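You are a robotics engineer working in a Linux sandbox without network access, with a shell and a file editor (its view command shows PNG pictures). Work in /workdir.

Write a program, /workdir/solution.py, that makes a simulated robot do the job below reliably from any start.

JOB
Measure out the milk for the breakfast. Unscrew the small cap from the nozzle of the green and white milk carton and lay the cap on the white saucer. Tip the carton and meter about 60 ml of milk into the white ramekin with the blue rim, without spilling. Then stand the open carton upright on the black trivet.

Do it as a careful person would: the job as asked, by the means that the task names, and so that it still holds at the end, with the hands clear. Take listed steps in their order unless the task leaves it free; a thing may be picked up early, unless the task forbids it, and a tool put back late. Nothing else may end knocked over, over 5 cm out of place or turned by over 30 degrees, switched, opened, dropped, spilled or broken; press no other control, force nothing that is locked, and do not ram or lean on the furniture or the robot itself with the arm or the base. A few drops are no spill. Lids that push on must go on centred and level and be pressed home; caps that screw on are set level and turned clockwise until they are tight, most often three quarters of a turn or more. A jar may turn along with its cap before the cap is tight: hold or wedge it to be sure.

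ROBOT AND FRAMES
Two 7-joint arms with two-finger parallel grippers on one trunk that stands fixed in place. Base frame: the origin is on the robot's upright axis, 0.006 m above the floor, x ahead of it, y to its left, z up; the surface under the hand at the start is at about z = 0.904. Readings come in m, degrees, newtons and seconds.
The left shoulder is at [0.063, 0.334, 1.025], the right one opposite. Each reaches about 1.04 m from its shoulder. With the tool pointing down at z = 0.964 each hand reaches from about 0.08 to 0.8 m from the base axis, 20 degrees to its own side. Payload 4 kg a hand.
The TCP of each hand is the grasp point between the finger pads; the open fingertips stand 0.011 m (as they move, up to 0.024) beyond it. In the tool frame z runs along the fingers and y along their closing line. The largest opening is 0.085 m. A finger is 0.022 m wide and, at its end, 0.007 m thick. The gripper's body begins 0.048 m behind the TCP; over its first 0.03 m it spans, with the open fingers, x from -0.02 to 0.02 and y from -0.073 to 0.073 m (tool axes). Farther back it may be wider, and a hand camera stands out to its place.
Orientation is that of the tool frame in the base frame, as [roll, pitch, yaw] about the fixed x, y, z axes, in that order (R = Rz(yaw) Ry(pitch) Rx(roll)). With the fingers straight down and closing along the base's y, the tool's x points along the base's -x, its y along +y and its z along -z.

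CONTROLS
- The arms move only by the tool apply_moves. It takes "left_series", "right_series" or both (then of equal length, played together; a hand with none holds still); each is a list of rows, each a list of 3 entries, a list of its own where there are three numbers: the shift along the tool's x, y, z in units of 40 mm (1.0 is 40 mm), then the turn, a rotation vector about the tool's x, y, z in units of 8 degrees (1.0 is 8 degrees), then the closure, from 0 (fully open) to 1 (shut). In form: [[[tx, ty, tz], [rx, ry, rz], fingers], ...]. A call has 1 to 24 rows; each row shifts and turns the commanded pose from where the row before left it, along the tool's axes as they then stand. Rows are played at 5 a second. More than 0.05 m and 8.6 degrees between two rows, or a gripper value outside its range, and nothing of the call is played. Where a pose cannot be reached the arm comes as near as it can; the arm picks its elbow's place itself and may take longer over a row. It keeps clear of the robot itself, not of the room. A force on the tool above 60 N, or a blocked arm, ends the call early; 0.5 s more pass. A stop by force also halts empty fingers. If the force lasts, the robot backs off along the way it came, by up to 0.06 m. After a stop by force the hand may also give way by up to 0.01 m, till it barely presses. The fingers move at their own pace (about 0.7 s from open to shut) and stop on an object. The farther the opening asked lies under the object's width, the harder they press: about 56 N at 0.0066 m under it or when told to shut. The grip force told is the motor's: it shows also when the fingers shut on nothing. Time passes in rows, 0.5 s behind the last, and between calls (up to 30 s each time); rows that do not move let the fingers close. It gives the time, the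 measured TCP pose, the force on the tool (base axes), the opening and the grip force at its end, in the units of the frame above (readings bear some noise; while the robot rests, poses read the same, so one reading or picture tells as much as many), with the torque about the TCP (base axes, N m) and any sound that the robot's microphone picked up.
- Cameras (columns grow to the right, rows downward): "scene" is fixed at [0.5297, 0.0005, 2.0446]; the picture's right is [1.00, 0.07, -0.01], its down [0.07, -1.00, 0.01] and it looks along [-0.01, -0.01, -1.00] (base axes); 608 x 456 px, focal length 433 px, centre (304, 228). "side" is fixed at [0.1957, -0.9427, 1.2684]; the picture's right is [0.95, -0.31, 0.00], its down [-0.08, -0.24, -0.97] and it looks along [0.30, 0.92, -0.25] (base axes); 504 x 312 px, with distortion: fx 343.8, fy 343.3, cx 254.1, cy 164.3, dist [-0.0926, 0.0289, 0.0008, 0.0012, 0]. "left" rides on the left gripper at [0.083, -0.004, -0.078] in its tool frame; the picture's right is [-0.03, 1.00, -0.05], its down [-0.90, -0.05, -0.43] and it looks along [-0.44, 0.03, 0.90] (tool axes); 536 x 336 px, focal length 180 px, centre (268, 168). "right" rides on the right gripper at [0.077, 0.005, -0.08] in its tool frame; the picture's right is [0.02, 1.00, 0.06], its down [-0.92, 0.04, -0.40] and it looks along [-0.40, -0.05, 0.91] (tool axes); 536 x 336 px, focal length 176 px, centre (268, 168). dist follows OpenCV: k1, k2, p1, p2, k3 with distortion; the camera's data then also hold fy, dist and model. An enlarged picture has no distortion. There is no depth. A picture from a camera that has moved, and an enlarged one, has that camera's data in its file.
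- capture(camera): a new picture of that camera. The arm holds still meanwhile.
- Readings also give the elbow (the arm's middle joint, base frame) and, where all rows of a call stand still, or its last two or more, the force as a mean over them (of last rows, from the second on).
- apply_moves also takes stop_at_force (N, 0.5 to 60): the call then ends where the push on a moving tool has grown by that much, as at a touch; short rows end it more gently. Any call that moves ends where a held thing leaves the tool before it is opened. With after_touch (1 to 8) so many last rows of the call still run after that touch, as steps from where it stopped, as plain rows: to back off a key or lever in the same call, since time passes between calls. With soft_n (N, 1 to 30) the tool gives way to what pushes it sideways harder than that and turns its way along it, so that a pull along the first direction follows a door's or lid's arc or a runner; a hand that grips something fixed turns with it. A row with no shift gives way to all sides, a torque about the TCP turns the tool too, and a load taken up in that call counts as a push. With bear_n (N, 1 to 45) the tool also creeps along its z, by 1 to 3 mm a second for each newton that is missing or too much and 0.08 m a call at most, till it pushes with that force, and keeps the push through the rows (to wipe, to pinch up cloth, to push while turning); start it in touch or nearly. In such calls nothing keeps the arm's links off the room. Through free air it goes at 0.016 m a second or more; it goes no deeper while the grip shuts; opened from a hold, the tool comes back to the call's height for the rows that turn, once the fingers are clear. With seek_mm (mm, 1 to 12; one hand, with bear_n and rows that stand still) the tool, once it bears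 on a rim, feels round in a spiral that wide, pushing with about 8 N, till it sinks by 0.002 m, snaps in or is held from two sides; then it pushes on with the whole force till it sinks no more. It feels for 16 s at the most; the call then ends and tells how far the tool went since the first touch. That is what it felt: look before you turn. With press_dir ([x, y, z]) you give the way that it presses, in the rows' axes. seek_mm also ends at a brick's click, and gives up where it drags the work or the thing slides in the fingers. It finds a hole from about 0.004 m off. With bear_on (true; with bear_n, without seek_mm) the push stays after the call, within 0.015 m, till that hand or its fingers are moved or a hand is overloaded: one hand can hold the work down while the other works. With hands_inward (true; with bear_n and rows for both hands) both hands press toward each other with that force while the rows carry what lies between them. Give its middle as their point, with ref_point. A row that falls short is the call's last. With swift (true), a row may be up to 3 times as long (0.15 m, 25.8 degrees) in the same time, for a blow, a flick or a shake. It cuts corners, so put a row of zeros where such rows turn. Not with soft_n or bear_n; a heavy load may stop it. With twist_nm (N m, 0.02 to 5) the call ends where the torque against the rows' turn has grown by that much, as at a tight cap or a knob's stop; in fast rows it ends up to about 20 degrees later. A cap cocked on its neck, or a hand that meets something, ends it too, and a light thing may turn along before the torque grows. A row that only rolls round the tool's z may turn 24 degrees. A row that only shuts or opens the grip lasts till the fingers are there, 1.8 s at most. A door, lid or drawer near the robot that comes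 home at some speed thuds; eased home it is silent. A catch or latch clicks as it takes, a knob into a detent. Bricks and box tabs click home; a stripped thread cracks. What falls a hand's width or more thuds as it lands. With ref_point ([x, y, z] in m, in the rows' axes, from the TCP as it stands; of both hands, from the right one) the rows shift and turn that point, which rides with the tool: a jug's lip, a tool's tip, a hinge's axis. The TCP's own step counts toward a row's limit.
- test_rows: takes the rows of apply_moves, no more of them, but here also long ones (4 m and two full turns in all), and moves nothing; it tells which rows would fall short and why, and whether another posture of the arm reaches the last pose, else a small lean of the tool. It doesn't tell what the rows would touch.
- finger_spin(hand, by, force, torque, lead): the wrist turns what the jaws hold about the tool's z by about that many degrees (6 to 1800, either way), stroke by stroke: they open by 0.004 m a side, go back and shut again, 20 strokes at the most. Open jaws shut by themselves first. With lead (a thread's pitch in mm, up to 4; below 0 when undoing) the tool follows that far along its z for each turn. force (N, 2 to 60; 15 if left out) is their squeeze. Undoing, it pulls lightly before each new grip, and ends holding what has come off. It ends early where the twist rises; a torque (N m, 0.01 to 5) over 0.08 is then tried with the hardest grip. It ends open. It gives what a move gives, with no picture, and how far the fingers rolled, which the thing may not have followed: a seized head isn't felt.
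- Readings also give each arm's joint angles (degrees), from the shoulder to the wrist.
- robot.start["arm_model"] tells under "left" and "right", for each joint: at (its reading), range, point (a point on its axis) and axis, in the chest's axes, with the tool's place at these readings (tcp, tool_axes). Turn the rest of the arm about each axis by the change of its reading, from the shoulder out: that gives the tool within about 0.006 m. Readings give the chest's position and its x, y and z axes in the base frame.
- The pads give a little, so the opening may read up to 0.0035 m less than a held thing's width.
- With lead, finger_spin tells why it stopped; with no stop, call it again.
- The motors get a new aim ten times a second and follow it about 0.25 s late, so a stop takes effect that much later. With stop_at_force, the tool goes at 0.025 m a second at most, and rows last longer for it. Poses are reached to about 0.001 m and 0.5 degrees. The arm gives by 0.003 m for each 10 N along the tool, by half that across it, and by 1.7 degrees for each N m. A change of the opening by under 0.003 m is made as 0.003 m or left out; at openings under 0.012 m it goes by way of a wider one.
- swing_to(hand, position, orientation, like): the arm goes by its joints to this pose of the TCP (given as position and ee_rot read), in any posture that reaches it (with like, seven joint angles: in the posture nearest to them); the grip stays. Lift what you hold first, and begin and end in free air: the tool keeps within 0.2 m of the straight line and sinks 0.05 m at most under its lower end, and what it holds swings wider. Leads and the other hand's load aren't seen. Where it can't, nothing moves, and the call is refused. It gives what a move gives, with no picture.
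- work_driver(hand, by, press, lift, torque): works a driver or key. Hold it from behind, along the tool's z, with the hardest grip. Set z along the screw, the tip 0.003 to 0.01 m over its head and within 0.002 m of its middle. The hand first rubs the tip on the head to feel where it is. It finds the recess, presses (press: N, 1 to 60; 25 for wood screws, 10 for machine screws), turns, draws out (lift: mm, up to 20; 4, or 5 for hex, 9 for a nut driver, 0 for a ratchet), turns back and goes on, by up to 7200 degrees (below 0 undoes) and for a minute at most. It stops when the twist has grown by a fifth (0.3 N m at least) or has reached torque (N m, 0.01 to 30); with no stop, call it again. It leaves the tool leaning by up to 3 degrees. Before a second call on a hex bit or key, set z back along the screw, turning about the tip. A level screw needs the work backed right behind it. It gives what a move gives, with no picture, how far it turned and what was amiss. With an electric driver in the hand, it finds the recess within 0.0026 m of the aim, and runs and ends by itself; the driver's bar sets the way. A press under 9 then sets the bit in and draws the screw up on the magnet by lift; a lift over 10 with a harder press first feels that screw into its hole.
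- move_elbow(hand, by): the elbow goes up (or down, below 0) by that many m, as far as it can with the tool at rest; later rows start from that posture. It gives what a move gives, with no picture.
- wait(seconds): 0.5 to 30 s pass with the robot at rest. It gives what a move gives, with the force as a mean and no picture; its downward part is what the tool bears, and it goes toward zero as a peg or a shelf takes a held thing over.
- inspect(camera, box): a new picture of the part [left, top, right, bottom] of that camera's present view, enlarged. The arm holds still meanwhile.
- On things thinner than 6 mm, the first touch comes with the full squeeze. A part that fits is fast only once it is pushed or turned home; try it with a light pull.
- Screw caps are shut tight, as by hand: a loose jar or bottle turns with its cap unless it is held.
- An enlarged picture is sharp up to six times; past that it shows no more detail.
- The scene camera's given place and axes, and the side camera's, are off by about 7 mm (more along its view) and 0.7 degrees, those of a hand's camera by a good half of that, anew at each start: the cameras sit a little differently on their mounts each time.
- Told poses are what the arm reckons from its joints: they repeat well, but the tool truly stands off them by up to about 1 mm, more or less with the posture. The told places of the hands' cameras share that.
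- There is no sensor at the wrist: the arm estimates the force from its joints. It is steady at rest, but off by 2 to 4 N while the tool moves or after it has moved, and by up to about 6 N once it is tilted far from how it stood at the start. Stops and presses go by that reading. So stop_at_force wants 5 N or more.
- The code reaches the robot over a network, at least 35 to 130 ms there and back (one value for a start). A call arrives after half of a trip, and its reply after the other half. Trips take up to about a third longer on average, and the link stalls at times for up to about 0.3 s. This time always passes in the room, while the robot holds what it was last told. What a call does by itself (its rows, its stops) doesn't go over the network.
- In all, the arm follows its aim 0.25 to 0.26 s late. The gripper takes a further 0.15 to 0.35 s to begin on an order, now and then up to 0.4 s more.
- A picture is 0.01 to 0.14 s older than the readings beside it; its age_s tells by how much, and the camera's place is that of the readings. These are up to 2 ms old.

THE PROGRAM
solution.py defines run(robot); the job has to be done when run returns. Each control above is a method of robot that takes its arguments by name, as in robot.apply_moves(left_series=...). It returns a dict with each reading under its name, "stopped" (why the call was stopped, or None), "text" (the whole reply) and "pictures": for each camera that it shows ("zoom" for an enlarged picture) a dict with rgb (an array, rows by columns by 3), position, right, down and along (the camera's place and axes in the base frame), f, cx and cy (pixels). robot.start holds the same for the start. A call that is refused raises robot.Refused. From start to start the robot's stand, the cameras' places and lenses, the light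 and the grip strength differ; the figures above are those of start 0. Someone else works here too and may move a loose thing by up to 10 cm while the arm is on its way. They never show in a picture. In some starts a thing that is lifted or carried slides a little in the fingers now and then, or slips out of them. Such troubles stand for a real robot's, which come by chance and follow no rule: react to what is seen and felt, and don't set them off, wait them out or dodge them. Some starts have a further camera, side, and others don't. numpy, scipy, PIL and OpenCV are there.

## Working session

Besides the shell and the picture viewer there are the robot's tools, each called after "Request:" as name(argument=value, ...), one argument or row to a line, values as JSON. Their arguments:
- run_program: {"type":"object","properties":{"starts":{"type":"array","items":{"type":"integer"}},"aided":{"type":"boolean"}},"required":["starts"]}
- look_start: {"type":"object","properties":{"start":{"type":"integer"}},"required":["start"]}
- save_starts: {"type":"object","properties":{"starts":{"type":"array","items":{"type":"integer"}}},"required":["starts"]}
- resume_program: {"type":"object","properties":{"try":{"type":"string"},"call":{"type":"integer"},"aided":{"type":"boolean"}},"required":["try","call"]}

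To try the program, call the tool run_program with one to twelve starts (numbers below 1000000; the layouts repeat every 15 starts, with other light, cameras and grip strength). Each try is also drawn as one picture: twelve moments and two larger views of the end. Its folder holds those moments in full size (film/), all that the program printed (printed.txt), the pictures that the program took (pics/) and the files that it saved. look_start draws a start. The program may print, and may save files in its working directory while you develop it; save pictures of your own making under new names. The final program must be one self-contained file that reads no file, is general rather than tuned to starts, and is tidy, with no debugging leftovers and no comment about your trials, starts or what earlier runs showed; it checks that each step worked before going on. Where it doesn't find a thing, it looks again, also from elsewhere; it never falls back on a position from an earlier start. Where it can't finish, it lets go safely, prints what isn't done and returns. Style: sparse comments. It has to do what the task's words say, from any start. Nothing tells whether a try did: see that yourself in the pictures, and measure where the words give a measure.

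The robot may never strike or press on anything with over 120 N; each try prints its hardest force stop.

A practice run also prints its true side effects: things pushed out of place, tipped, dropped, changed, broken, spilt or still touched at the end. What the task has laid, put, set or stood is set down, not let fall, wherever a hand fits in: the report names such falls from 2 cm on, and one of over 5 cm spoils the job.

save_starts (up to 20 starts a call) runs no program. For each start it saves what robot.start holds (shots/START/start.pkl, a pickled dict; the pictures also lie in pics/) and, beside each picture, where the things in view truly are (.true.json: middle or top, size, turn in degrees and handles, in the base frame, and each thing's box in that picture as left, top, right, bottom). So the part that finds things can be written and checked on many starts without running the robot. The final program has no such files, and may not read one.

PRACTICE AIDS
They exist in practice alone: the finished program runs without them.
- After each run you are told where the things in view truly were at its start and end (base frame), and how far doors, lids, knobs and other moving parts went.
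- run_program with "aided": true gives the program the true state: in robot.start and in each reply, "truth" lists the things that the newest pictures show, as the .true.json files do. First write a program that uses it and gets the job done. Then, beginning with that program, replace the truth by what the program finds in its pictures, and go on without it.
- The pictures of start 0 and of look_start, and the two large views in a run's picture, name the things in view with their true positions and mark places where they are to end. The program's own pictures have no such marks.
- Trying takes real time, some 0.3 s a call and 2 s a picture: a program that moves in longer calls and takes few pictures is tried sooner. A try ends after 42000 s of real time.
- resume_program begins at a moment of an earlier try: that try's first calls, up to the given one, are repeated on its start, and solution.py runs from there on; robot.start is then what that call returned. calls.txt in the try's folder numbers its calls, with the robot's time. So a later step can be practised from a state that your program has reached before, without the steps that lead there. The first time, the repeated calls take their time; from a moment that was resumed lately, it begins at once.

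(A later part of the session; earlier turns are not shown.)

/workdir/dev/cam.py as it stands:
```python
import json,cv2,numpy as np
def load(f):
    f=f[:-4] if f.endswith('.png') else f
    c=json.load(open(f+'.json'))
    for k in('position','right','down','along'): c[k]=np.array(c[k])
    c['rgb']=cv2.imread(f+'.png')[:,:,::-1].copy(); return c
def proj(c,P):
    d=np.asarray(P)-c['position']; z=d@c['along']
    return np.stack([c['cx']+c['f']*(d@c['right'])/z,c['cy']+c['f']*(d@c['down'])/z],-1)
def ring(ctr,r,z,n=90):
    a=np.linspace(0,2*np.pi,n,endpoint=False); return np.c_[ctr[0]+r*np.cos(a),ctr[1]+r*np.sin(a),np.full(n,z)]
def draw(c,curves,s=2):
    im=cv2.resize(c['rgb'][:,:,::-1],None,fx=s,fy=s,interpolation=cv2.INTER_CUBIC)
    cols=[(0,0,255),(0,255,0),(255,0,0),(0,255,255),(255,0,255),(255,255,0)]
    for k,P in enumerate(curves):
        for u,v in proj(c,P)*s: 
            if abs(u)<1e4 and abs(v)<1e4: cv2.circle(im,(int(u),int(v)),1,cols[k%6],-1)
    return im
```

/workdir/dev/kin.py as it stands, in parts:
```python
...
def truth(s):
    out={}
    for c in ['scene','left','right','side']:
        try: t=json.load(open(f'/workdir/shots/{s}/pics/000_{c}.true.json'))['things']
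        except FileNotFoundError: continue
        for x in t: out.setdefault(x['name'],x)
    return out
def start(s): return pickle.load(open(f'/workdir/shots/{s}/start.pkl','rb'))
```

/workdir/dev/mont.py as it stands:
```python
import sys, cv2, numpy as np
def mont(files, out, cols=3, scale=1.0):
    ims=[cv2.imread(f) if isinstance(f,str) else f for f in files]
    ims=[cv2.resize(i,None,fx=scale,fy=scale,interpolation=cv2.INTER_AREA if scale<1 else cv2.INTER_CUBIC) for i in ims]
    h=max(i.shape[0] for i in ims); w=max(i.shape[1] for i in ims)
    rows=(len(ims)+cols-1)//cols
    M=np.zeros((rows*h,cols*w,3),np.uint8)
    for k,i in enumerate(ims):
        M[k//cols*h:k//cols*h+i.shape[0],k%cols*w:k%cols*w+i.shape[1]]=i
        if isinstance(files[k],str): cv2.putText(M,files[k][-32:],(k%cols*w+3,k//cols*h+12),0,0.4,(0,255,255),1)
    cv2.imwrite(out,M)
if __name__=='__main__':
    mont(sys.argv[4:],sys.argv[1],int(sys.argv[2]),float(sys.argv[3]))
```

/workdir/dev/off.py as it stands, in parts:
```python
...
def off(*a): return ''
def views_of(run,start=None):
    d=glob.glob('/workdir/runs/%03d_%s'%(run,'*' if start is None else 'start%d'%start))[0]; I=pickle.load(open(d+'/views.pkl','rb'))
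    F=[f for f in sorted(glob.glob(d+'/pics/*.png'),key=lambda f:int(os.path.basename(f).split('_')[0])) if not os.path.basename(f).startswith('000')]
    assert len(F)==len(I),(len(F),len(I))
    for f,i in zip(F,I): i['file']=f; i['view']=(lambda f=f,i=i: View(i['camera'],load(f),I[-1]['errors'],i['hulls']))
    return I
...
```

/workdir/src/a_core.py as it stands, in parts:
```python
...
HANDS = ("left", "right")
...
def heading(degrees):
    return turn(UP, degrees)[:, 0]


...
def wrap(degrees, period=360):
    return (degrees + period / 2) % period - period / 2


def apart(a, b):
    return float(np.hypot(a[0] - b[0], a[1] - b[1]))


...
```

View /workdir/dev/o.png

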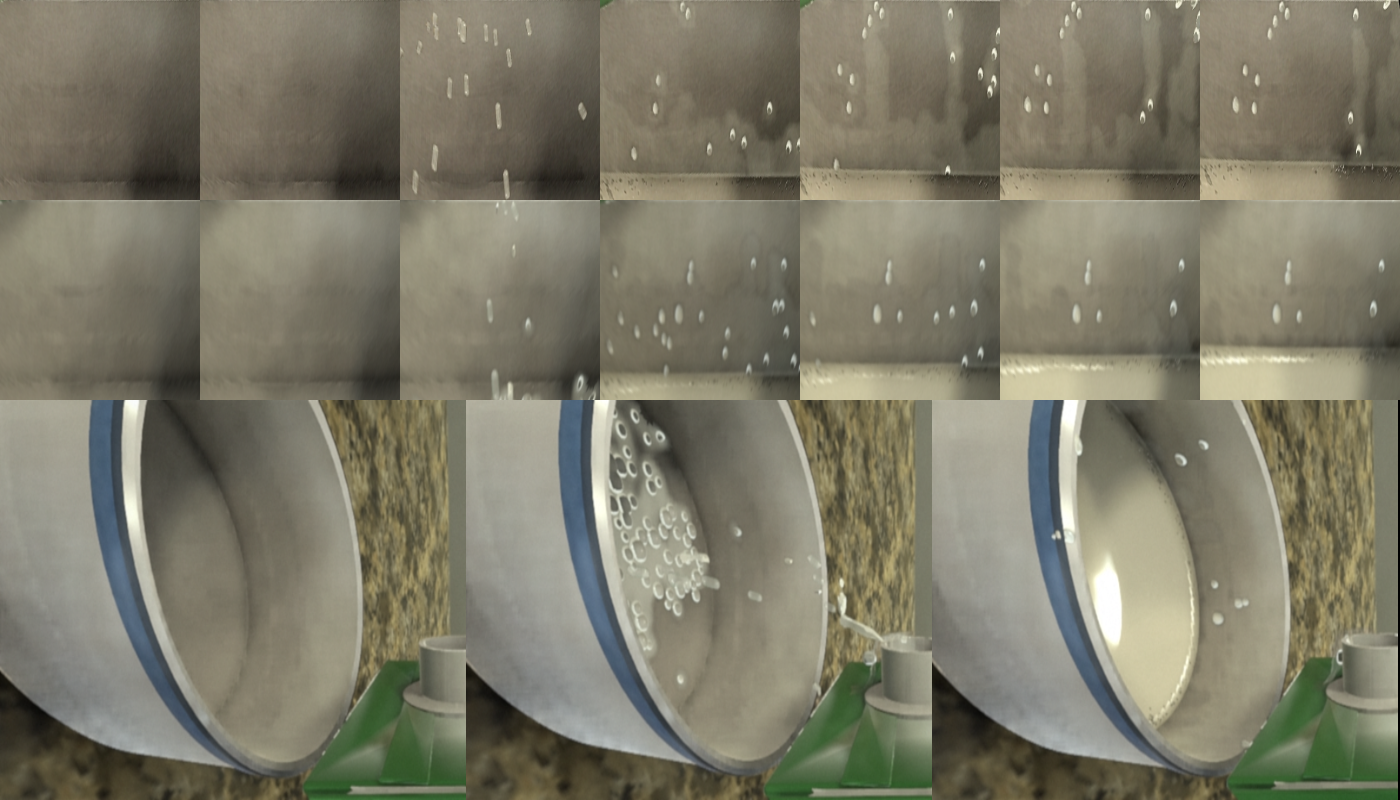

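```bash
cd /workdir && cat dev/kin.py | head -60; cat > dev/t13.py <<'E'
exec(open('/workdir/dev/off.py').read())
for s in range(20):
    T=kin.truth(s); S=pickle.load(open('shots/%d/start.pkl'%s,'rb'))
    sh={h:np.add(S['chest position'],S['arm_model'][h]['point'][1]) for h in HANDS}
    c=T.get('shelf stable milk carton'); g=lambda n:np.round(T[n]['centre'][:2],2) if n in T else None
    if not c: print(s,'none'); continue
    yaw=wrap(c['yaw']+30,180)-30; w=np.array(c['centre'])-heading(yaw)*(0.31+0.015+0.045)
    print(s,np.round(c['centre'],3),'yaw',c['yaw'],'dR %.3f'%apart(c['centre'],sh['right']),'wristL %.3f'%apart(w,sh['left']),'ram',g('blue-rimmed ramekin'),'tri',g('trivet'),'sau',g('white saucer') if 'white saucer' in T else g('saucer'), c.get('size'))
print(sorted(T)); print(sh); print(S['arm_model']['left']['range'])
E
python3 dev/t13.py
```

```text
import numpy as np, pickle, json
from scipy.spatial.transform import Rotation as Rot
class Chain:
    def __init__(s, start, hand):
        m=start['arm_model'][hand]
        s.at=np.radians(m['at']); s.lim=np.radians(m['range'])
        c=np.array(start['chest position'])
        s.pt=np.array(m['point'])+c; s.ax=np.array(m['axis']); s.ax/=np.linalg.norm(s.ax,axis=1)[:,None]
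        s.tcp=np.array(m['tcp'])+c; s.R=Rot.from_matrix(np.array(m['tool_axes']).T).as_matrix()
    def fk(s,q):
        R=np.eye(3); t=np.zeros(3); P=[];A=[]
        Rs=Rot.from_rotvec(s.ax*(q-s.at)[:,None]).as_matrix()
        for i in range(7):
            P.append(R@s.pt[i]+t); A.append(R@s.ax[i])
            t=t+R@(s.pt[i]-Rs[i]@s.pt[i]); R=R@Rs[i]
        return R@s.tcp+t, R@s.R, np.array(P), np.array(A)
    def ik(s,q,p,R,n=40):
        q=q.copy()
        for _ in range(n):
            p0,R0,P,A=s.fk(q)
            e=np.r_[p-p0,0.3*Rot.from_matrix(R@R0.T).as_rotvec()]
            if np.linalg.norm(e)<2e-4: break
            J=np.vstack([np.cross(A,p0-P).T,0.3*A.T])
            free=np.ones(7)
            for _ in range(3):
                Jf=J*free
                d=Jf.T@np.linalg.solve(Jf@Jf.T+1e-4*np.eye(6),e)
                bad=((q+d<s.lim[:,0])&(d<0))|((q+d>s.lim[:,1])&(d>0))
                if not bad.any(): break
                free[bad]=0
            d*=min(1,0.3/max(abs(d).max(),1e-9))
            q=np.clip(q+d,s.lim[:,0],s.lim[:,1])
        return q,np.linalg.norm(e)
    def follow(s,q,p,R):
        p0,R0,_,_=s.fk(q); rv=Rot.from_matrix(R@R0.T).as_rotvec()
        n=int(max(np.linalg.norm(p-p0)/0.03,np.linalg.norm(rv)/0.12))+1; worst=0
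        for k in range(1,n+1):
            q,e=s.ik(q,p0+(p-p0)*k/n,Rot.from_rotvec(rv*k/n).as_matrix()@R0); worst=max(worst,e)
        return q,e,worst
def tool(yaw,pitch,roll=0):
    # pitch 0 horizontal, 90 down. roll 0: tool x (camera) below / toward the robot
    base=np.array([[0,0,1],[0,1,0],[-1,0,0.]])
    return Rot.from_euler('ZY',[yaw,pitch],degrees=True).as_matrix()@base@Rot.from_euler('z',roll,degrees=True).as_matrix()
def truth(s):
    out={}
    for c in ['scene','left','right','side']:
        try: t=json.load(open(f'/workdir/shots/{s}/pics/000_{c}.true.json'))['things']
        except FileNotFoundError: continue
        for x in t: out.setdefault(x['name'],x)
    return out
def start(s): return pickle.load(open(f'/workdir/shots/{s}/start.pkl','rb'))
0 [ 0.583 -0.146  0.998] yaw 4.0 dR 0.549 wristL 0.528 ram [0.66 0.25] tri [ 0.52 -0.34] sau None [0.09, 0.061, 0.188]
1 [ 0.509 -0.207  0.999] yaw -5.0 dR 0.470 wristL 0.514 ram [0.63 0.16] tri [ 0.72 -0.1 ] sau [ 0.43 -0.36] [0.09, 0.061, 0.188]
2 [ 0.528 -0.227  1.004] yaw -5.0 dR 0.474 wristL 0.538 ram [0.66 0.19] tri [ 0.47 -0.4 ] sau None [0.09, 0.061, 0.188]
3 [ 0.535 -0.157  1.009] yaw 0.0 dR 0.503 wristL 0.502 ram [0.62 0.26] tri [ 0.73 -0.02] sau [ 0.48 -0.31] [0.09, 0.061, 0.188]
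4 [ 0.557 -0.172  1.007] yaw 5.0 dR 0.516 wristL 0.553 ram [0.62 0.23] tri [ 0.49 -0.36] sau [ 0.73 -0.04] [0.09, 0.061, 0.188]
5 [ 0.569 -0.214  1.002] yaw -1.0 dR 0.517 wristL 0.559 ram [0.67 0.19] tri [ 0.75 -0.11] sau [ 0.49 -0.41] [0.09, 0.061, 0.188]
6 [ 0.536 -0.166  1.002] yaw 5.0 dR 0.508 wristL 0.543 ram [0.59 0.25] tri [ 0.72 -0.06] sau None [0.09, 0.061, 0.188]
7 [ 0.531 -0.093  0.998] yaw 7.0 dR 0.527 wristL 0.483 ram [0.58 0.29] tri [0.69 0.03] sau [ 0.48 -0.28] [0.09, 0.061, 0.188]
8 [ 0.551 -0.199  1.005] yaw 1.0 dR 0.503 wristL 0.553 ram [0.65 0.18] tri [ 0.49 -0.36] sau [ 0.74 -0.1 ] [0.09, 0.061, 0.188]
9 [ 0.579 -0.14   1.001] yaw 2.0 dR 0.552 wristL 0.509 ram [0.66 0.28] tri [ 0.76 -0.01] sau [ 0.51 -0.31] [0.09, 0.061, 0.188]
10 [ 0.535 -0.288  0.996] yaw -7.0 dR 0.472 wristL 0.586 ram [0.66 0.06] tri [ 0.43 -0.46] sau None [0.09, 0.061, 0.188]
11 [ 0.548 -0.192  1.004] yaw 1.0 dR 0.502 wristL 0.546 ram [0.64 0.19] tri [ 0.46 -0.37] sau None [0.09, 0.061, 0.188]
12 [ 0.577 -0.145  1.002] yaw 1.0 dR 0.548 wristL 0.507 ram [0.67 0.24] tri [ 0.5  -0.32] sau None [0.09, 0.061, 0.188]
13 [ 0.553 -0.284  1.011] yaw -6.0 dR 0.490 wristL 0.592 ram [0.7  0.11] tri [ 0.78 -0.18] sau [ 0.5  -0.45] [0.09, 0.061, 0.188]
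14 [ 0.545 -0.292  0.997] yaw -6.0 dR 0.482 wristL 0.599 ram [0.68 0.06] tri [ 0.76 -0.23] sau [ 0.44 -0.47] [0.09, 0.061, 0.188]
15 [ 0.583 -0.146  0.998] yaw 4.0 dR 0.553 wristL 0.529 ram [0.66 0.25] tri [ 0.52 -0.34] sau None [0.09, 0.061, 0.188]
16 [ 0.509 -0.207  0.999] yaw -5.0 dR 0.464 wristL 0.515 ram [0.63 0.16] tri [ 0.72 -0.1 ] sau [ 0.43 -0.36] [0.09, 0.061, 0.188]
17 [ 0.528 -0.227  1.004] yaw -5.0 dR 0.474 wristL 0.538 ram [0.66 0.19] tri [ 0.47 -0.4 ] sau [ 0.74 -0.16] [0.09, 0.061, 0.188]
18 [ 0.535 -0.157  1.009] yaw 0.0 dR 0.505 wristL 0.502 ram [0.62 0.26] tri [ 0.73 -0.02] sau [ 0.48 -0.31] [0.09, 0.061, 0.188]
19 [ 0.557 -0.172  1.007] yaw 5.0 dR 0.516 wristL 0.553 ram [0.62 0.23] tri [ 0.49 -0.36] sau None [0.09, 0.061, 0.188]
['blue-rimmed ramekin', 'breakfast bowl', 'cinnamon shaker', 'eggshell', 'glass measuring jug', 'half-cup measure', 'lid', 'quarter-cup measure', 'shelf stable milk carton', 'sifter lid', 'small plastic cup', 'spoon', 'trivet']
{'left': array([0.0631, 0.3342, 1.0248]), 'right': array([ 0.0652, -0.3292,  1.0248])}
[[-175.0, 175.0], [-126.0, 126.0], [-175.0, 175.0], [2.0, 145.0], [-175.0, 175.0], [-117.0, 117.0], [-175.0, 175.0]]
```

```bash
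cd /workdir && cut -c1-210 runs/011_start9/log.txt | grep -v -E "^confirm|^#[0-9]+ (look|watch|see_hold|<listcomp>)" | head -120
```

```text
#1 survey r t15.9 (15s) [ 0.4992 -0.5494  1.2276] F [-0.3, -0.8, 0.2] w 0.0853 0.1 [ 149  -30  173   32 -174 -118   87]
#2 survey l t18.6 (3s) [0.4921 0.2153 1.2088] F [-1.1, 1.0, -0.9] w 0.0853 0.1 [-16  36 -82  49  41 118 175]
#5 survey r t35.3 (15s) [ 0.4194 -0.4198  1.1998] F [-1.6, -0.2, 1.1] w 0.0853 0.1 [-23   9 -12  68   2 103 -58]
#6 survey l t45.6 (11s) [0.4602 0.0601 1.2097] F [-1.2, 0.8, 0.0] w 0.0853 0.0 [ 39   5 -29 134 -63 -71  38]
calibrate 376 0.15 0.9076420318205664 [-0.1 -0.5  0.6 -0.9  0.4 -0.7  0.1  0.1 -0.9 -0.7 -0.4  0.1 -0.2 -0.3 -0.8  0.7  0.4  0.9 -0.3 -0.5  0.3 -0.1  1.   0.2  0.1 -0.5 -0.1  0.1 -0.3 -1.5 -1.   0.5 -0.5 -0.4 -
  0.   0.1  0.4 -0.6 -0.1 -0.1 -0.2  0.1 -0.4 -0.4  0.5  0.3]
calibrate 800 0.11 0.9075371066882224 [-0.1 -0.4  0.5 -0.9  0.3 -0.7  0.1  0.1 -0.8 -0.7 -0.3  0.1 -0.2 -0.3 -0.8  0.7  0.4  0.9 -0.3 -0.6  0.3  0.1  1.1  0.4  0.2 -0.2 -0.2  0.1 -0.2 -1.8 -1.   0.5 -0.4 -0.1 -
  0.1 -0.1 -0.  -0.8 -0.1  0.1 -0.3  0.4 -0.4 -0.4  0.6  0.3]
#30 take_carton l t57.8 (3s) [ 0.4897 -0.1438  1.1488] F [-1.2, 0.6, 0.5] w 0.0853 0.0 [ 62  41 -23  91 -74 -93  51]
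#32 take_carton l t60.5 (3s) [ 0.5173 -0.1423  1.0236] F [-0.4, 2.7, -0.5] w 0.0853 0.0 [ 61  54 -20  94 -69 -94  37]
#34 take_carton l t62.7 (2s) [ 0.5633 -0.1413  1.0222] F [-0.7, 1.7, -0.9] w 0.0853 0.1 [ 57  55 -19  90 -65 -90  38]
#35 close_on_carton l t64.3 (2s) [ 0.5634 -0.1415  1.0222] F [-1.1, 2.1, -1.0] w 0.0662 0.3 [ 57  55 -19  90 -65 -90  38]
#36 close_on_carton l t65.9 (3s) [ 0.5634 -0.1413  1.0223] F [-1.4, 2.6, -0.9] w 0.0601 4.5 [ 57  55 -19  90 -65 -90  38]
#37 close_on_carton l t68.0 (5s) [ 0.5633 -0.1414  1.0224] F [-1.3, 2.1, -1.0] w 0.0576 21.5 [ 57  55 -19  90 -65 -90  38]
hold [ 0.0175 -0.0001  0.0616  0.4406] q 0.70 true [ 0.0167 -0.0002  0.0619] tilt 0
#39 unscrew r t70.2 (4s) [ 0.4196 -0.4199  1.1998] F [0.4, 0.0, 1.0] w 0.0421 0.0 [-23   9 -12  68   2 103 -58]
#40 unscrew r t73.5 (7s) [ 0.5809 -0.141   1.144 ] F [-0.4, -1.4, 0.7] w 0.0421 0.0 [ 14  38 -17  35  11 108 -95]
hold [0.0176 0.     0.0616 0.36  ] q 0.71 true [ 0.0157 -0.0002  0.0618] tilt 0
flange [ 0.5806 -0.1407  1.0841  0.    ] [ 0.5792 -0.1393  1.0841  0.    ] (np.float64(0.8958412452980324), np.float64(0.5625)) off [1.6 0.3] off [0.2 1.7] 0.17656224767924644
#43 unscrew r t75.0 (3s) [ 0.5797 -0.1401  1.1304] F [-1.4, -1.5, 2.3] w 0.0421 0.1 [ 14  37 -17  40  11 104 -95]
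#44 unscrew r t76.8 (4s) [ 0.5793 -0.1399  1.1126] F [-1.1, -1.2, 0.8] w 0.0421 0.2 [ 13  36 -17  44  10 100 -95]
#45 unscrew r t88.7 (32s) [ 0.5797 -0.1406  1.1208] F [0.4, 0.8, 0.1] w 0.0266 95.4 [  1  44 -61  41  40 108 161] fingers rolled: -270.0 strokes: 2 stopped: it has come off its thread and is still held
#46 unscrew r t90.3 (5s) [ 0.5794 -0.1401  1.1344] F [0.0, -1.4, 0.2] w 0.0266 58.7 [  3  44 -60  38  40 111 162]
#47 lay_cap r t91.3 (3s) [ 0.5793 -0.1398  1.1578] F [-0.6, 0.1, 2.6] w 0.0266 59.6 [  6  44 -59  32  42 115 164]
   TRUTH moved lid [0.579, -0.14, 1.138] -88.0 -> [0.554, -0.198, 1.139] 173.0 1
#49 lay_cap r t95.6 (13s) [ 0.5544 -0.1977  1.1546] F [-0.3, -1.0, 1.7] w 0.0266 57.4 [ -3  34 -44  48  24 105  68]
   TRUTH moved lid [0.554, -0.198, 1.139] 173.0 -> [0.528, -0.257, 1.135] 67.0 0
#50 lay_cap r t99.8 (13s) [ 0.5286 -0.2562  1.1508] F [-0.7, -0.7, 0.1] w 0.0266 56.8 [ -4  24 -22  58   9  99 -26]
   TRUTH moved lid [0.528, -0.257, 1.135] 67.0 -> [0.504, -0.309, 1.133] -28.0 0
#51 lay_cap r t103.8 (10s) [ 0.5046 -0.3088  1.1474] F [0.4, -0.7, 1.9] w 0.0266 56.9 [   0   18   -5   66    2   96 -109]
#52 lay_cap r t105.6 (5s) [ 0.506  -0.3087  1.0269] F [-1.0, -1.0, 1.1] w 0.0266 55.9 [   0   20   -4   85    2   75 -109]
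#54 lay_cap r t107.6 (5s) [ 0.5057 -0.3101  0.9596] F [-0.8, -0.3, 2.5] w 0.0266 56.9 [   0   23   -4   94    2   63 -109]
#55 lay_cap r t111.7 (10s) [ 0.5064 -0.3101  0.937 ] F [-0.4, -0.6, 3.4] w 0.0266 56.5 [   0   25   -3   96    2   59 -109] stopped in row 16 (right hand): the force on the tool changed by as much as was asked;
#56 lay_cap r t112.7 (3s) [ 0.5064 -0.31    0.9381] F [-0.2, -0.5, 2.1] w 0.0266 56.9 [   0   25   -3   96    2   59 -109]
#57 lay_cap r t114.2 (4s) [ 0.5064 -0.31    0.9382] F [-0.2, -0.4, 2.2] w 0.0403 0.2 [   0   25   -3   96    2   59 -109]
#58 lay_cap r t116.2 (5s) [ 0.506  -0.3103  1.0079] F [-0.5, -0.4, 1.2] w 0.0403 0.3 [   0   21   -3   88    1   72 -109]
#60 lay_cap r t118.4 (5s) [ 0.5057 -0.3102  1.1574] F [-1.2, -1.6, 2.4] w 0.0403 0.0 [   1   19   -2   63    1   98 -108]
#61 park_right r t122.0 (8s) [ 0.2803 -0.6011  1.2063] F [-1.4, 0.9, 1.6] w 0.0403 0.0 [-35   6  19  71  -2 103 -36]
#63 carry l t124.2 (4s) [ 0.5633 -0.1416  1.0817] F [-0.2, 2.2, -3.6] w 0.0576 20.5 [ 57  49 -19  90 -67 -88  45]
hold [ 0.0191 -0.0005  0.0345  0.    ] q 0.70 true [ 0.0184 -0.0002  0.0355] tilt 0
SLIPPED
hold [ 0.0192 -0.0005  0.0342 -0.07  ] q 0.70 true [ 0.0184 -0.0002  0.0355] tilt 0
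#66 carry l t126.4 (3s) [ 0.5634 -0.1415  1.1079] F [0.1, 1.0, -5.3] w 0.0576 20.0 [ 56  46 -20  89 -68 -87  48]
hold [ 0.0206 -0.0003  0.0341 -1.855 ] q 0.74 true [ 0.0187 -0.0003  0.0354] tilt 0
   TRUTH moved shelf stable milk carton [0.582, -0.141, 1.06] 2.0 -> [0.573, -0.141, 1.061] 2.0 2
#68 carry l t127.8 (2s) [ 0.5559 -0.1414  1.1098] F [-0.8, 2.2, -2.9] w 0.0576 20.4 [ 57  45 -20  89 -70 -86  49]
hold [ 0.0206 -0.0002  0.0346 -2.395 ] q 0.75 true [ 0.0184 -0.0003  0.036 ] tilt 2
#70 set_down l t129.9 (4s) [ 0.5566 -0.1406  1.0648] F [-1.7, 1.7, -4.0] w 0.0576 20.7 [ 56  49 -21  90 -68 -88  44]
hold [ 0.0206 -0.0001  0.0339 -1.855 ] q 0.75 true [0.0177 0.0001 0.0353] tilt 3
#72 set_down l t131.3 (3s) [ 0.5557 -0.1412  1.0587] F [-0.4, 1.8, -4.1] w 0.0576 20.6 [ 56  50 -21  91 -68 -88  43]
#73 set_down l t133.7 (5s) [ 0.5558 -0.1412  1.0502] F [0.3, 1.8, 0.6] w 0.0576 20.2 [ 57  51 -20  91 -67 -89  42] stopped in row 9 (left hand): the force on the tool changed by as much as was asked; the comman
#74 let_go l t135.4 (4s) [ 0.5558 -0.1412  1.0504] F [0.2, 2.2, 0.3] w 0.0853 0.1 [ 57  51 -20  91 -67 -89  42]
#75 let_go l t137.4 (3s) [ 0.496  -0.144   1.0619] F [0.0, 2.5, -0.5] w 0.0853 0.0 [ 62  49 -22  94 -72 -94  41]
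#76 let_go l t139.2 (2s) [ 0.4661 -0.1459  1.1726] F [0.1, 1.4, -0.1] w 0.0853 0.0 [ 63  38 -25  90 -77 -94  56]
#79 take_carton l t140.8 (2s) [ 0.4811 -0.1447  1.1471] F [-0.6, 1.8, 0.3] w 0.0853 0.1 [ 63  42 -23  91 -74 -95  51]
#81 take_carton l t143.5 (3s) [ 0.5115 -0.143   1.0228] F [-1.0, 0.5, -0.9] w 0.0853 0.0 [ 61  54 -20  93 -69 -96  37]
#83 take_carton l t145.7 (3s) [ 0.5555 -0.1424  1.0219] F [0.3, 1.4, -0.6] w 0.0853 0.0 [ 58  55 -18  90 -66 -91  38]
#84 close_on_carton l t147.3 (2s) [ 0.5554 -0.1423  1.022 ] F [0.5, 1.5, -0.8] w 0.0662 0.2 [ 58  55 -18  91 -66 -91  38]
#85 close_on_carton l t148.9 (3s) [ 0.5555 -0.1422  1.022 ] F [0.6, 2.0, -0.9] w 0.059 0.0 [ 58  55 -18  91 -66 -91  38]
#86 close_on_carton l t151.2 (6s) [ 0.5553 -0.1422  1.0221] F [0.6, 1.7, -1.0] w 0.0576 22.0 [ 58  55 -18  91 -66 -91  38]
hold [ 0.017  -0.0003  0.0618  0.    ] q 0.69 true [ 0.0157 -0.0004  0.0622] tilt 0
#89 carry l t153.8 (4s) [ 0.5552 -0.1423  1.0804] F [0.3, 1.7, -4.5] w 0.0576 22.5 [ 58  49 -19  90 -68 -88  44]
hold [ 0.0169 -0.0004  0.0618  0.    ] q 0.67 true [ 0.0158 -0.0003  0.0629] tilt 0
   TRUTH moved shelf stable milk carton [0.571, -0.142, 1.06] 2.0 -> [0.59, -0.063, 1.061] 4.0 0
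#91 carry l t155.9 (5s) [ 0.5746 -0.0637  1.0819] F [0.1, 1.2, -3.1] w 0.0576 21.4 [ 52  44 -19 102 -66 -88  38]
hold [ 0.0165 -0.0002  0.0612  0.1166] q 0.68 true [0.0155 0.0005 0.0624] tilt 0
   TRUTH moved shelf stable milk carton [0.59, -0.062, 1.061] 4.0 -> [0.609, 0.017, 1.06] 6.0 0
#93 carry l t158.1 (5s) [0.5936 0.0154 1.0805] F [0.1, 2.2, -3.1] w 0.0576 21.6 [ 45  40 -18 112 -62 -86  31]
hold [ 0.0171 -0.0003  0.062   0.    ] q 0.69 true [0.0155 0.0001 0.0628] tilt 0
   TRUTH moved shelf stable milk carton [0.609, 0.017, 1.06] 6.0 -> [0.628, 0.096, 1.06] 8.0 0
#95 carry l t160.2 (5s) [0.6124 0.0941 1.0811] F [0.1, 2.2, -2.8] w 0.0576 21.9 [ 38  37 -14 120 -58 -84  25]
hold [ 0.0166 -0.0003  0.0619 -0.1166] q 0.69 true [ 0.0157 -0.0003  0.0632] tilt 0
   TRUTH moved shelf stable milk carton [0.628, 0.096, 1.061] 8.0 -> [0.647, 0.176, 1.06] 10.0 0
#97 carry l t162.4 (4s) [0.6315 0.1731 1.0808] F [-1.0, 1.7, -4.1] w 0.0576 21.3 [ 30  34 -12 126 -50 -82  20]
hold [ 0.0168  0.      0.0617 -0.07  ] q 0.72 true [0.0158 0.0001 0.0625] tilt 0
   TRUTH moved shelf stable milk carton [0.647, 0.176, 1.06] 10.0 -> [0.647, 0.18, 1.049] 4.0 55
#100 tip l t165.9 (7s) [0.6338 0.1999 1.0679] F [0.7, 1.1, -3.9] w 0.0576 21.8 [ 11  25 -22 129 -42 -61 -28]
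hold [ 0.0163 -0.0006  0.056  -0.96  ] q 0.73 true [ 0.0155 -0.0002  0.0578] tilt 55
#103 tip l t167.9 (4s) [0.6353 0.2016 1.0588] F [-2.2, 2.7, -2.5] w 0.0576 21.5 [  8  25 -23 130 -38 -60 -36]
watch 61.1 [0.6577 0.275  0.9694 0.0422] q 0.59 seen 1.00 off [ 0.7 -1. ]
#105 tip l t169.6 (4s) [0.6337 0.1998 1.0455] F [-0.5, 1.7, -2.9] w 0.0576 21.9 [  5  28 -26 131 -35 -62 -43]
watch 68.0 [0.6575 0.275  0.9695 0.0422] q 0.67 seen 1.00 off [ 0.5 -1. ]
splashed 750.4631379571179 0.005987482363156181
#107 tip l t171.2 (4s) [0.6342 0.1993 1.0374] F [-1.1, 2.2, -4.1] w 0.0576 21.9 [  3  28 -28 131 -33 -61 -48]
watch 72.3 [0.6575 0.2748 0.9696 0.0422] q 0.65 seen 1.00 off [ 0.5 -1.2]
splashed 715.4631379571179 0.003345444080722328
#109 tip l t172.7 (4s) [0.6341 0.1982 1.0325] F [-1.8, 1.7, -3.3] w 0.0576 21.8 [  2  30 -28 132 -31 -62 -51]
watch 74.8 [0.6578 0.2749 0.9695 0.0422] q 0.66 seen 1.00 off [ 0.8 -1.1]
splashed 680.4631379571179 0.0036971230639458712
#111 tip l t174.5 (3s) [0.6338 0.1992 1.0278] F [-1.0, 1.5, -3.7] w 0.0576 21.8 [  1  30 -29 132 -31 -62 -54]
watch 77.3 [0.6576 0.2747 0.9699 0.0422] q 0.61 seen 1.00 off [ 0.6 -1.3]
splashed 645.4631379571179 0.0027911969940955447
#113 tip l t176.2 (3s) [0.6342 0.1985 1.025 ] F [0.1, 1.6, -3.4] w 0.0576 21.6 [  0  31 -29 132 -29 -63 -56]
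watch 79.0 [0.6577 0.2748 0.9697 0.0422] q 0.60 seen 0.96 off [ 0.7 -1.2]
splashed 610.4631379571179 0.002197448815521492
#115 tip l t177.7 (3s) [0.6341 0.1986 1.0231] F [-0.5, 1.2, -4.4] w 0.0576 21.4 [  0  31 -30 132 -28 -63 -57]
watch 80.5 [0.6577 0.275  0.9696 0.0422] q 0.58 seen 0.89 off [ 0.7 -1. ]
splashed 575.4631379571179 0.0025700976280140643
#117 tip l t179.3 (3s) [0.6342 0.1992 1.0186] F [-0.7, 2.0, -4.5] w 0.0576 21.7 [ -1  32 -30 133 -27 -64 -59]
watch 81.9 [0.658  0.2749 0.9696 0.0422] q 0.62 seen 0.86 off [ 1.  -1.1]
splashed 540.4631379571179 0.00857076673615937
#119 tip l t180.9 (3s) [0.6337 0.1988 1.017 ] F [-0.8, 2.2, -4.2] w 0.0576 21.8 [ -2  32 -30 133 -26 -64 -60]
watch 83.5 [0.658  0.2749 0.9695 0.0422] q 0.62 seen 0.82 off [ 1.  -1.1]
splashed 505.46313795711785 0.0066893202156238325
#121 tip l t182.5 (31s) [0.6343 0.1989 1.019 ] F [-1.1, 1.0, -3.7] w 0.0576 21.7 [ -2  32 -31 133 -26 -64 -62]
watch 84.7 [0.6577 0.2749 0.9697 0.0422] q 0.59 seen 0.80 off [ 0.7 -1.1]
splashed 470.46313795711785 0.007038998897934516
#123 tip l t184.1 (41s) [0.6336 0.1995 1.0207] F [-1.6, 1.9, -4.1] w 0.0576 22.1 [ -3  32 -31 133 -26 -63 -63]
watch 86.1 [0.6577 0.2747 0.9695 0.0422] q 0.56 seen 0.79 off [ 0.7 -1.3]
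splashed 435.46313795711785 0.005048440138654342
#125 tip l t185.7 (66s) [0.634  0.2    1.0208] F [-0.3, 2.2, -4.1] w 0.0576 21.2 [ -4  32 -32 133 -24 -63 -64]
watch 87.7 [0.6579 0.2751 0.9697 0.0422] q 0.56 seen 0.78 off [ 0.9 -0.9]
splashed 400.46313795711785 0.004195406385550736
#127 tip l t187.2 (59s) [0.6345 0.2004 1.024 ] F [-0.1, 1.3, -4.0] w 0.0576 21.7 [ -5  31 -32 133 -24 -62 -66]
watch 89.3 [0.658  0.2751 0.9696 0.0422] q 0.62 seen 0.75 off [ 1.  -0.9]
splashed 365.46313795711785 0.0022396416573348264
#129 tip l t188.8 (43s) [0.6335 0.2003 1.0232] F [-1.1, 2.5, -4.0] w 0.0576 21.5 [ -5  31 -33 133 -23 -62 -67]
watch 90.0 [0.6581 0.275  0.9694 0.0422] q 0.61 seen 0.75 off [ 1.1 -1. ]
splashed 330.46313795711785 0.002258500497937118
#131 tip l t190.4 (67s) [0.6342 0.2004 1.0257] F [-1.5, 1.8, -4.5] w 0.0576 22.0 [ -6  31 -33 133 -22 -62 -68]
```

```bash
cd /workdir && cat > dev/t14.py <<'E'
exec(open('/workdir/dev/off.py').read())
F=[]
for r,S in ((11,(6,7,8,9,14)),(10,(0,1,2,3))):
  for s in S:
    I=[i for i in views_of(r,s) if 'lay_cap' in i['stack'] and 'confirm' not in i['stack']]
    F+= [i['file'] for i in I[-1:]]
mont(F,'dev/o.png',3,0.6)
print({tuple(kin.truth(s)['blue-rimmed ramekin']['size']) for s in range(20) if 'blue-rimmed ramekin' in kin.truth(s)}, kin.truth(0)['lid'])
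E
python3 dev/t14.py; grep -h "confirm trivet" runs/011_*/log.txt runs/010_*/log.txt | cut -c1-120 | awk '{print $3,$(NF-6),$(NF-5),$(NF-4),$(NF-3),$(NF-2),$(NF-1),$NF}' | paste - - - | head -40
```

```text
scene q 0.74 seen 1.00 off [-2. 0.4]	left q 0.89 seen 0.22 off [-0.3 0.2]	right q 0.73 seen 0.85 off [1.7 0.4]
scene 0.71 seen 0.98 off [ 2.6 -0.3]	left 0.87 seen 0.27 off [ 2.4 -2.4]	right q 0.75 seen 0.63 off [2.1 0.3]
scene q 0.67 seen 0.45 off [-2. 2.6]	right 0.71 seen 0.45 off [ 2.4 -1.5]	scene seen 1.00 off [ 1.1 -2. ]
left q 0.68 seen 0.85 off [-0.2 -0.4]	right q 0.66 seen 0.48 off [2. 0.9]	scene q 0.63 seen 1.00 off [-1.7 -1.3]
scene q 0.75 seen 0.73 off [0.5 1.4]	scene q 0.83 seen 1.00 off [-0.4 3.2]	left q 0.90 seen 0.72 off [0.8 1.5]
right 0.76 seen 0.47 off [ 0.2 -3.3]	scene 0.84 seen 0.83 off [ 2.4 -0.3]	scene q 0.80 seen 0.45 off [2.1 1.3]
scene q 0.69 seen 1.00 off [1.7 1.5]	right q 0.90 seen 1.00 off [-1. 1.1]	scene q 0.69 seen 1.00 off [2. 2.4]
right 0.84 seen 0.52 off [ 1.1 -2.2]	scene q 0.60 seen 0.62 off [0.3 2.6]	right q 0.83 seen 0.45 off [-1.6 -2.9]
scene q 0.85 seen 1.00 off [-1.3 -1.5]	left q 0.85 seen 1.00 off [2.6 0.7]	right q 0.79 seen 0.52 off [0.7 3.2]
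scene 0.82 seen 1.00 off [ 1.8 -0.2]	left q 0.92 seen 0.33 off [0.1 0.5]	scene 0.90 seen 0.52 off [ 1.3 -0.5]
['scene', 0.77 seen 2.23 off [ 0.5 -0.6]	['scene', 0.83 seen 1.20 off [2.4 0. ]	['scene'] q 0.78 seen 0.70 off [0.6 1.1]
['scene', q 0.67 seen 1.88 off [2. 1.1]	['scene', 0.60 seen 1.42 off [ 2. -0.7]	['scene', q 0.57 seen 0.90 off [0.1 0.9]
['scene', 0.73 seen 2.05 off [ 0.4 -0.2]	['scene', q 0.71 seen 1.48 off [1.2 0.2]	['scene', q 0.67 seen 0.88 off [-2.4 1.4]
['scene', 0.67 seen 1.93 off [ 2.6 -0.2]	['scene', q 0.67 seen 1.60 off [0.7 0.2]	['scene', q 0.68 seen 0.92 off [0.6 1.4]
['scene', q 0.71 seen 2.23 off [3.3 1.7]	['scene', q 0.85 seen 2.00 off [-0.9 1.5]	['scene', q 0.81 seen 1.47 off [1.9 0.3]
['scene', q 0.79 seen 0.83 off [1.6 0.2]	['scene', q 0.74 seen 2.30 off [-1.5 2.4]	['scene', q 0.81 seen 1.33 off [-1.4 2.3]
['scene'] q 0.84 seen 0.48 off [-0.7 0.2]	['scene', q 0.60 seen 2.35 off [-1.2 1.1]	['scene', q 0.63 seen 1.40 off [0.1 2.6]
['scene'] seen 0.75 off [ 0.5 -2. ]	['scene', q 0.79 seen 2.00 off [1. 0.2]	['scene', q 0.74 seen 1.50 off [-0.8 1.1]
['scene', q 0.65 seen 1.08 off [3.5 1.7]	['scene', 0.81 seen 2.53 off [ 0.6 -0.1]	['scene', q 0.84 seen 1.17 off [-0.5 -1.7]
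['scene'] 0.91 seen 0.52 off [ 2.8 -1.2]		Traceback (most recent call last):
  File "/workdir/dev/t14.py", line 5, in <module>
    I=[i for i in views_of(r,s) if 'lay_cap' in i['stack'] and 'confirm' not in i['stack']]
                  ~~~~~~~~^^^^^
  File "<string>", line 19, in views_of
IndexError: list index out of range
```

```bash
cd /workdir && ls runs | tr '\n' ' '; sed -i 's/(10,(0,1,2,3))/(10,(1,2,3,4))/' dev/t14.py && python3 dev/t14.py
```

```text
002_start0 003_start0 004_start0 005_start0 006_start0 007_start0 008_start10 009_start10 009_start13 009_start7 010_start1 010_start11 010_start14 010_start2 010_start3 010_start4 010_start5 010_start6 010_start8 010_start9 011_start14 011_start6 011_start7 011_start8 011_start9 012_start1 012_start10 {(0.085, 0.085, 0.062)} {'name': 'lid', 'centre': [0.583, -0.146, 1.09], 'size': [0.027, 0.027, 0.011], 'yaw': 4.0, 'tilt': 0, 'foot_top_z': [1.084, 1.095], 'box': [315, 281, 327, 293]}
```

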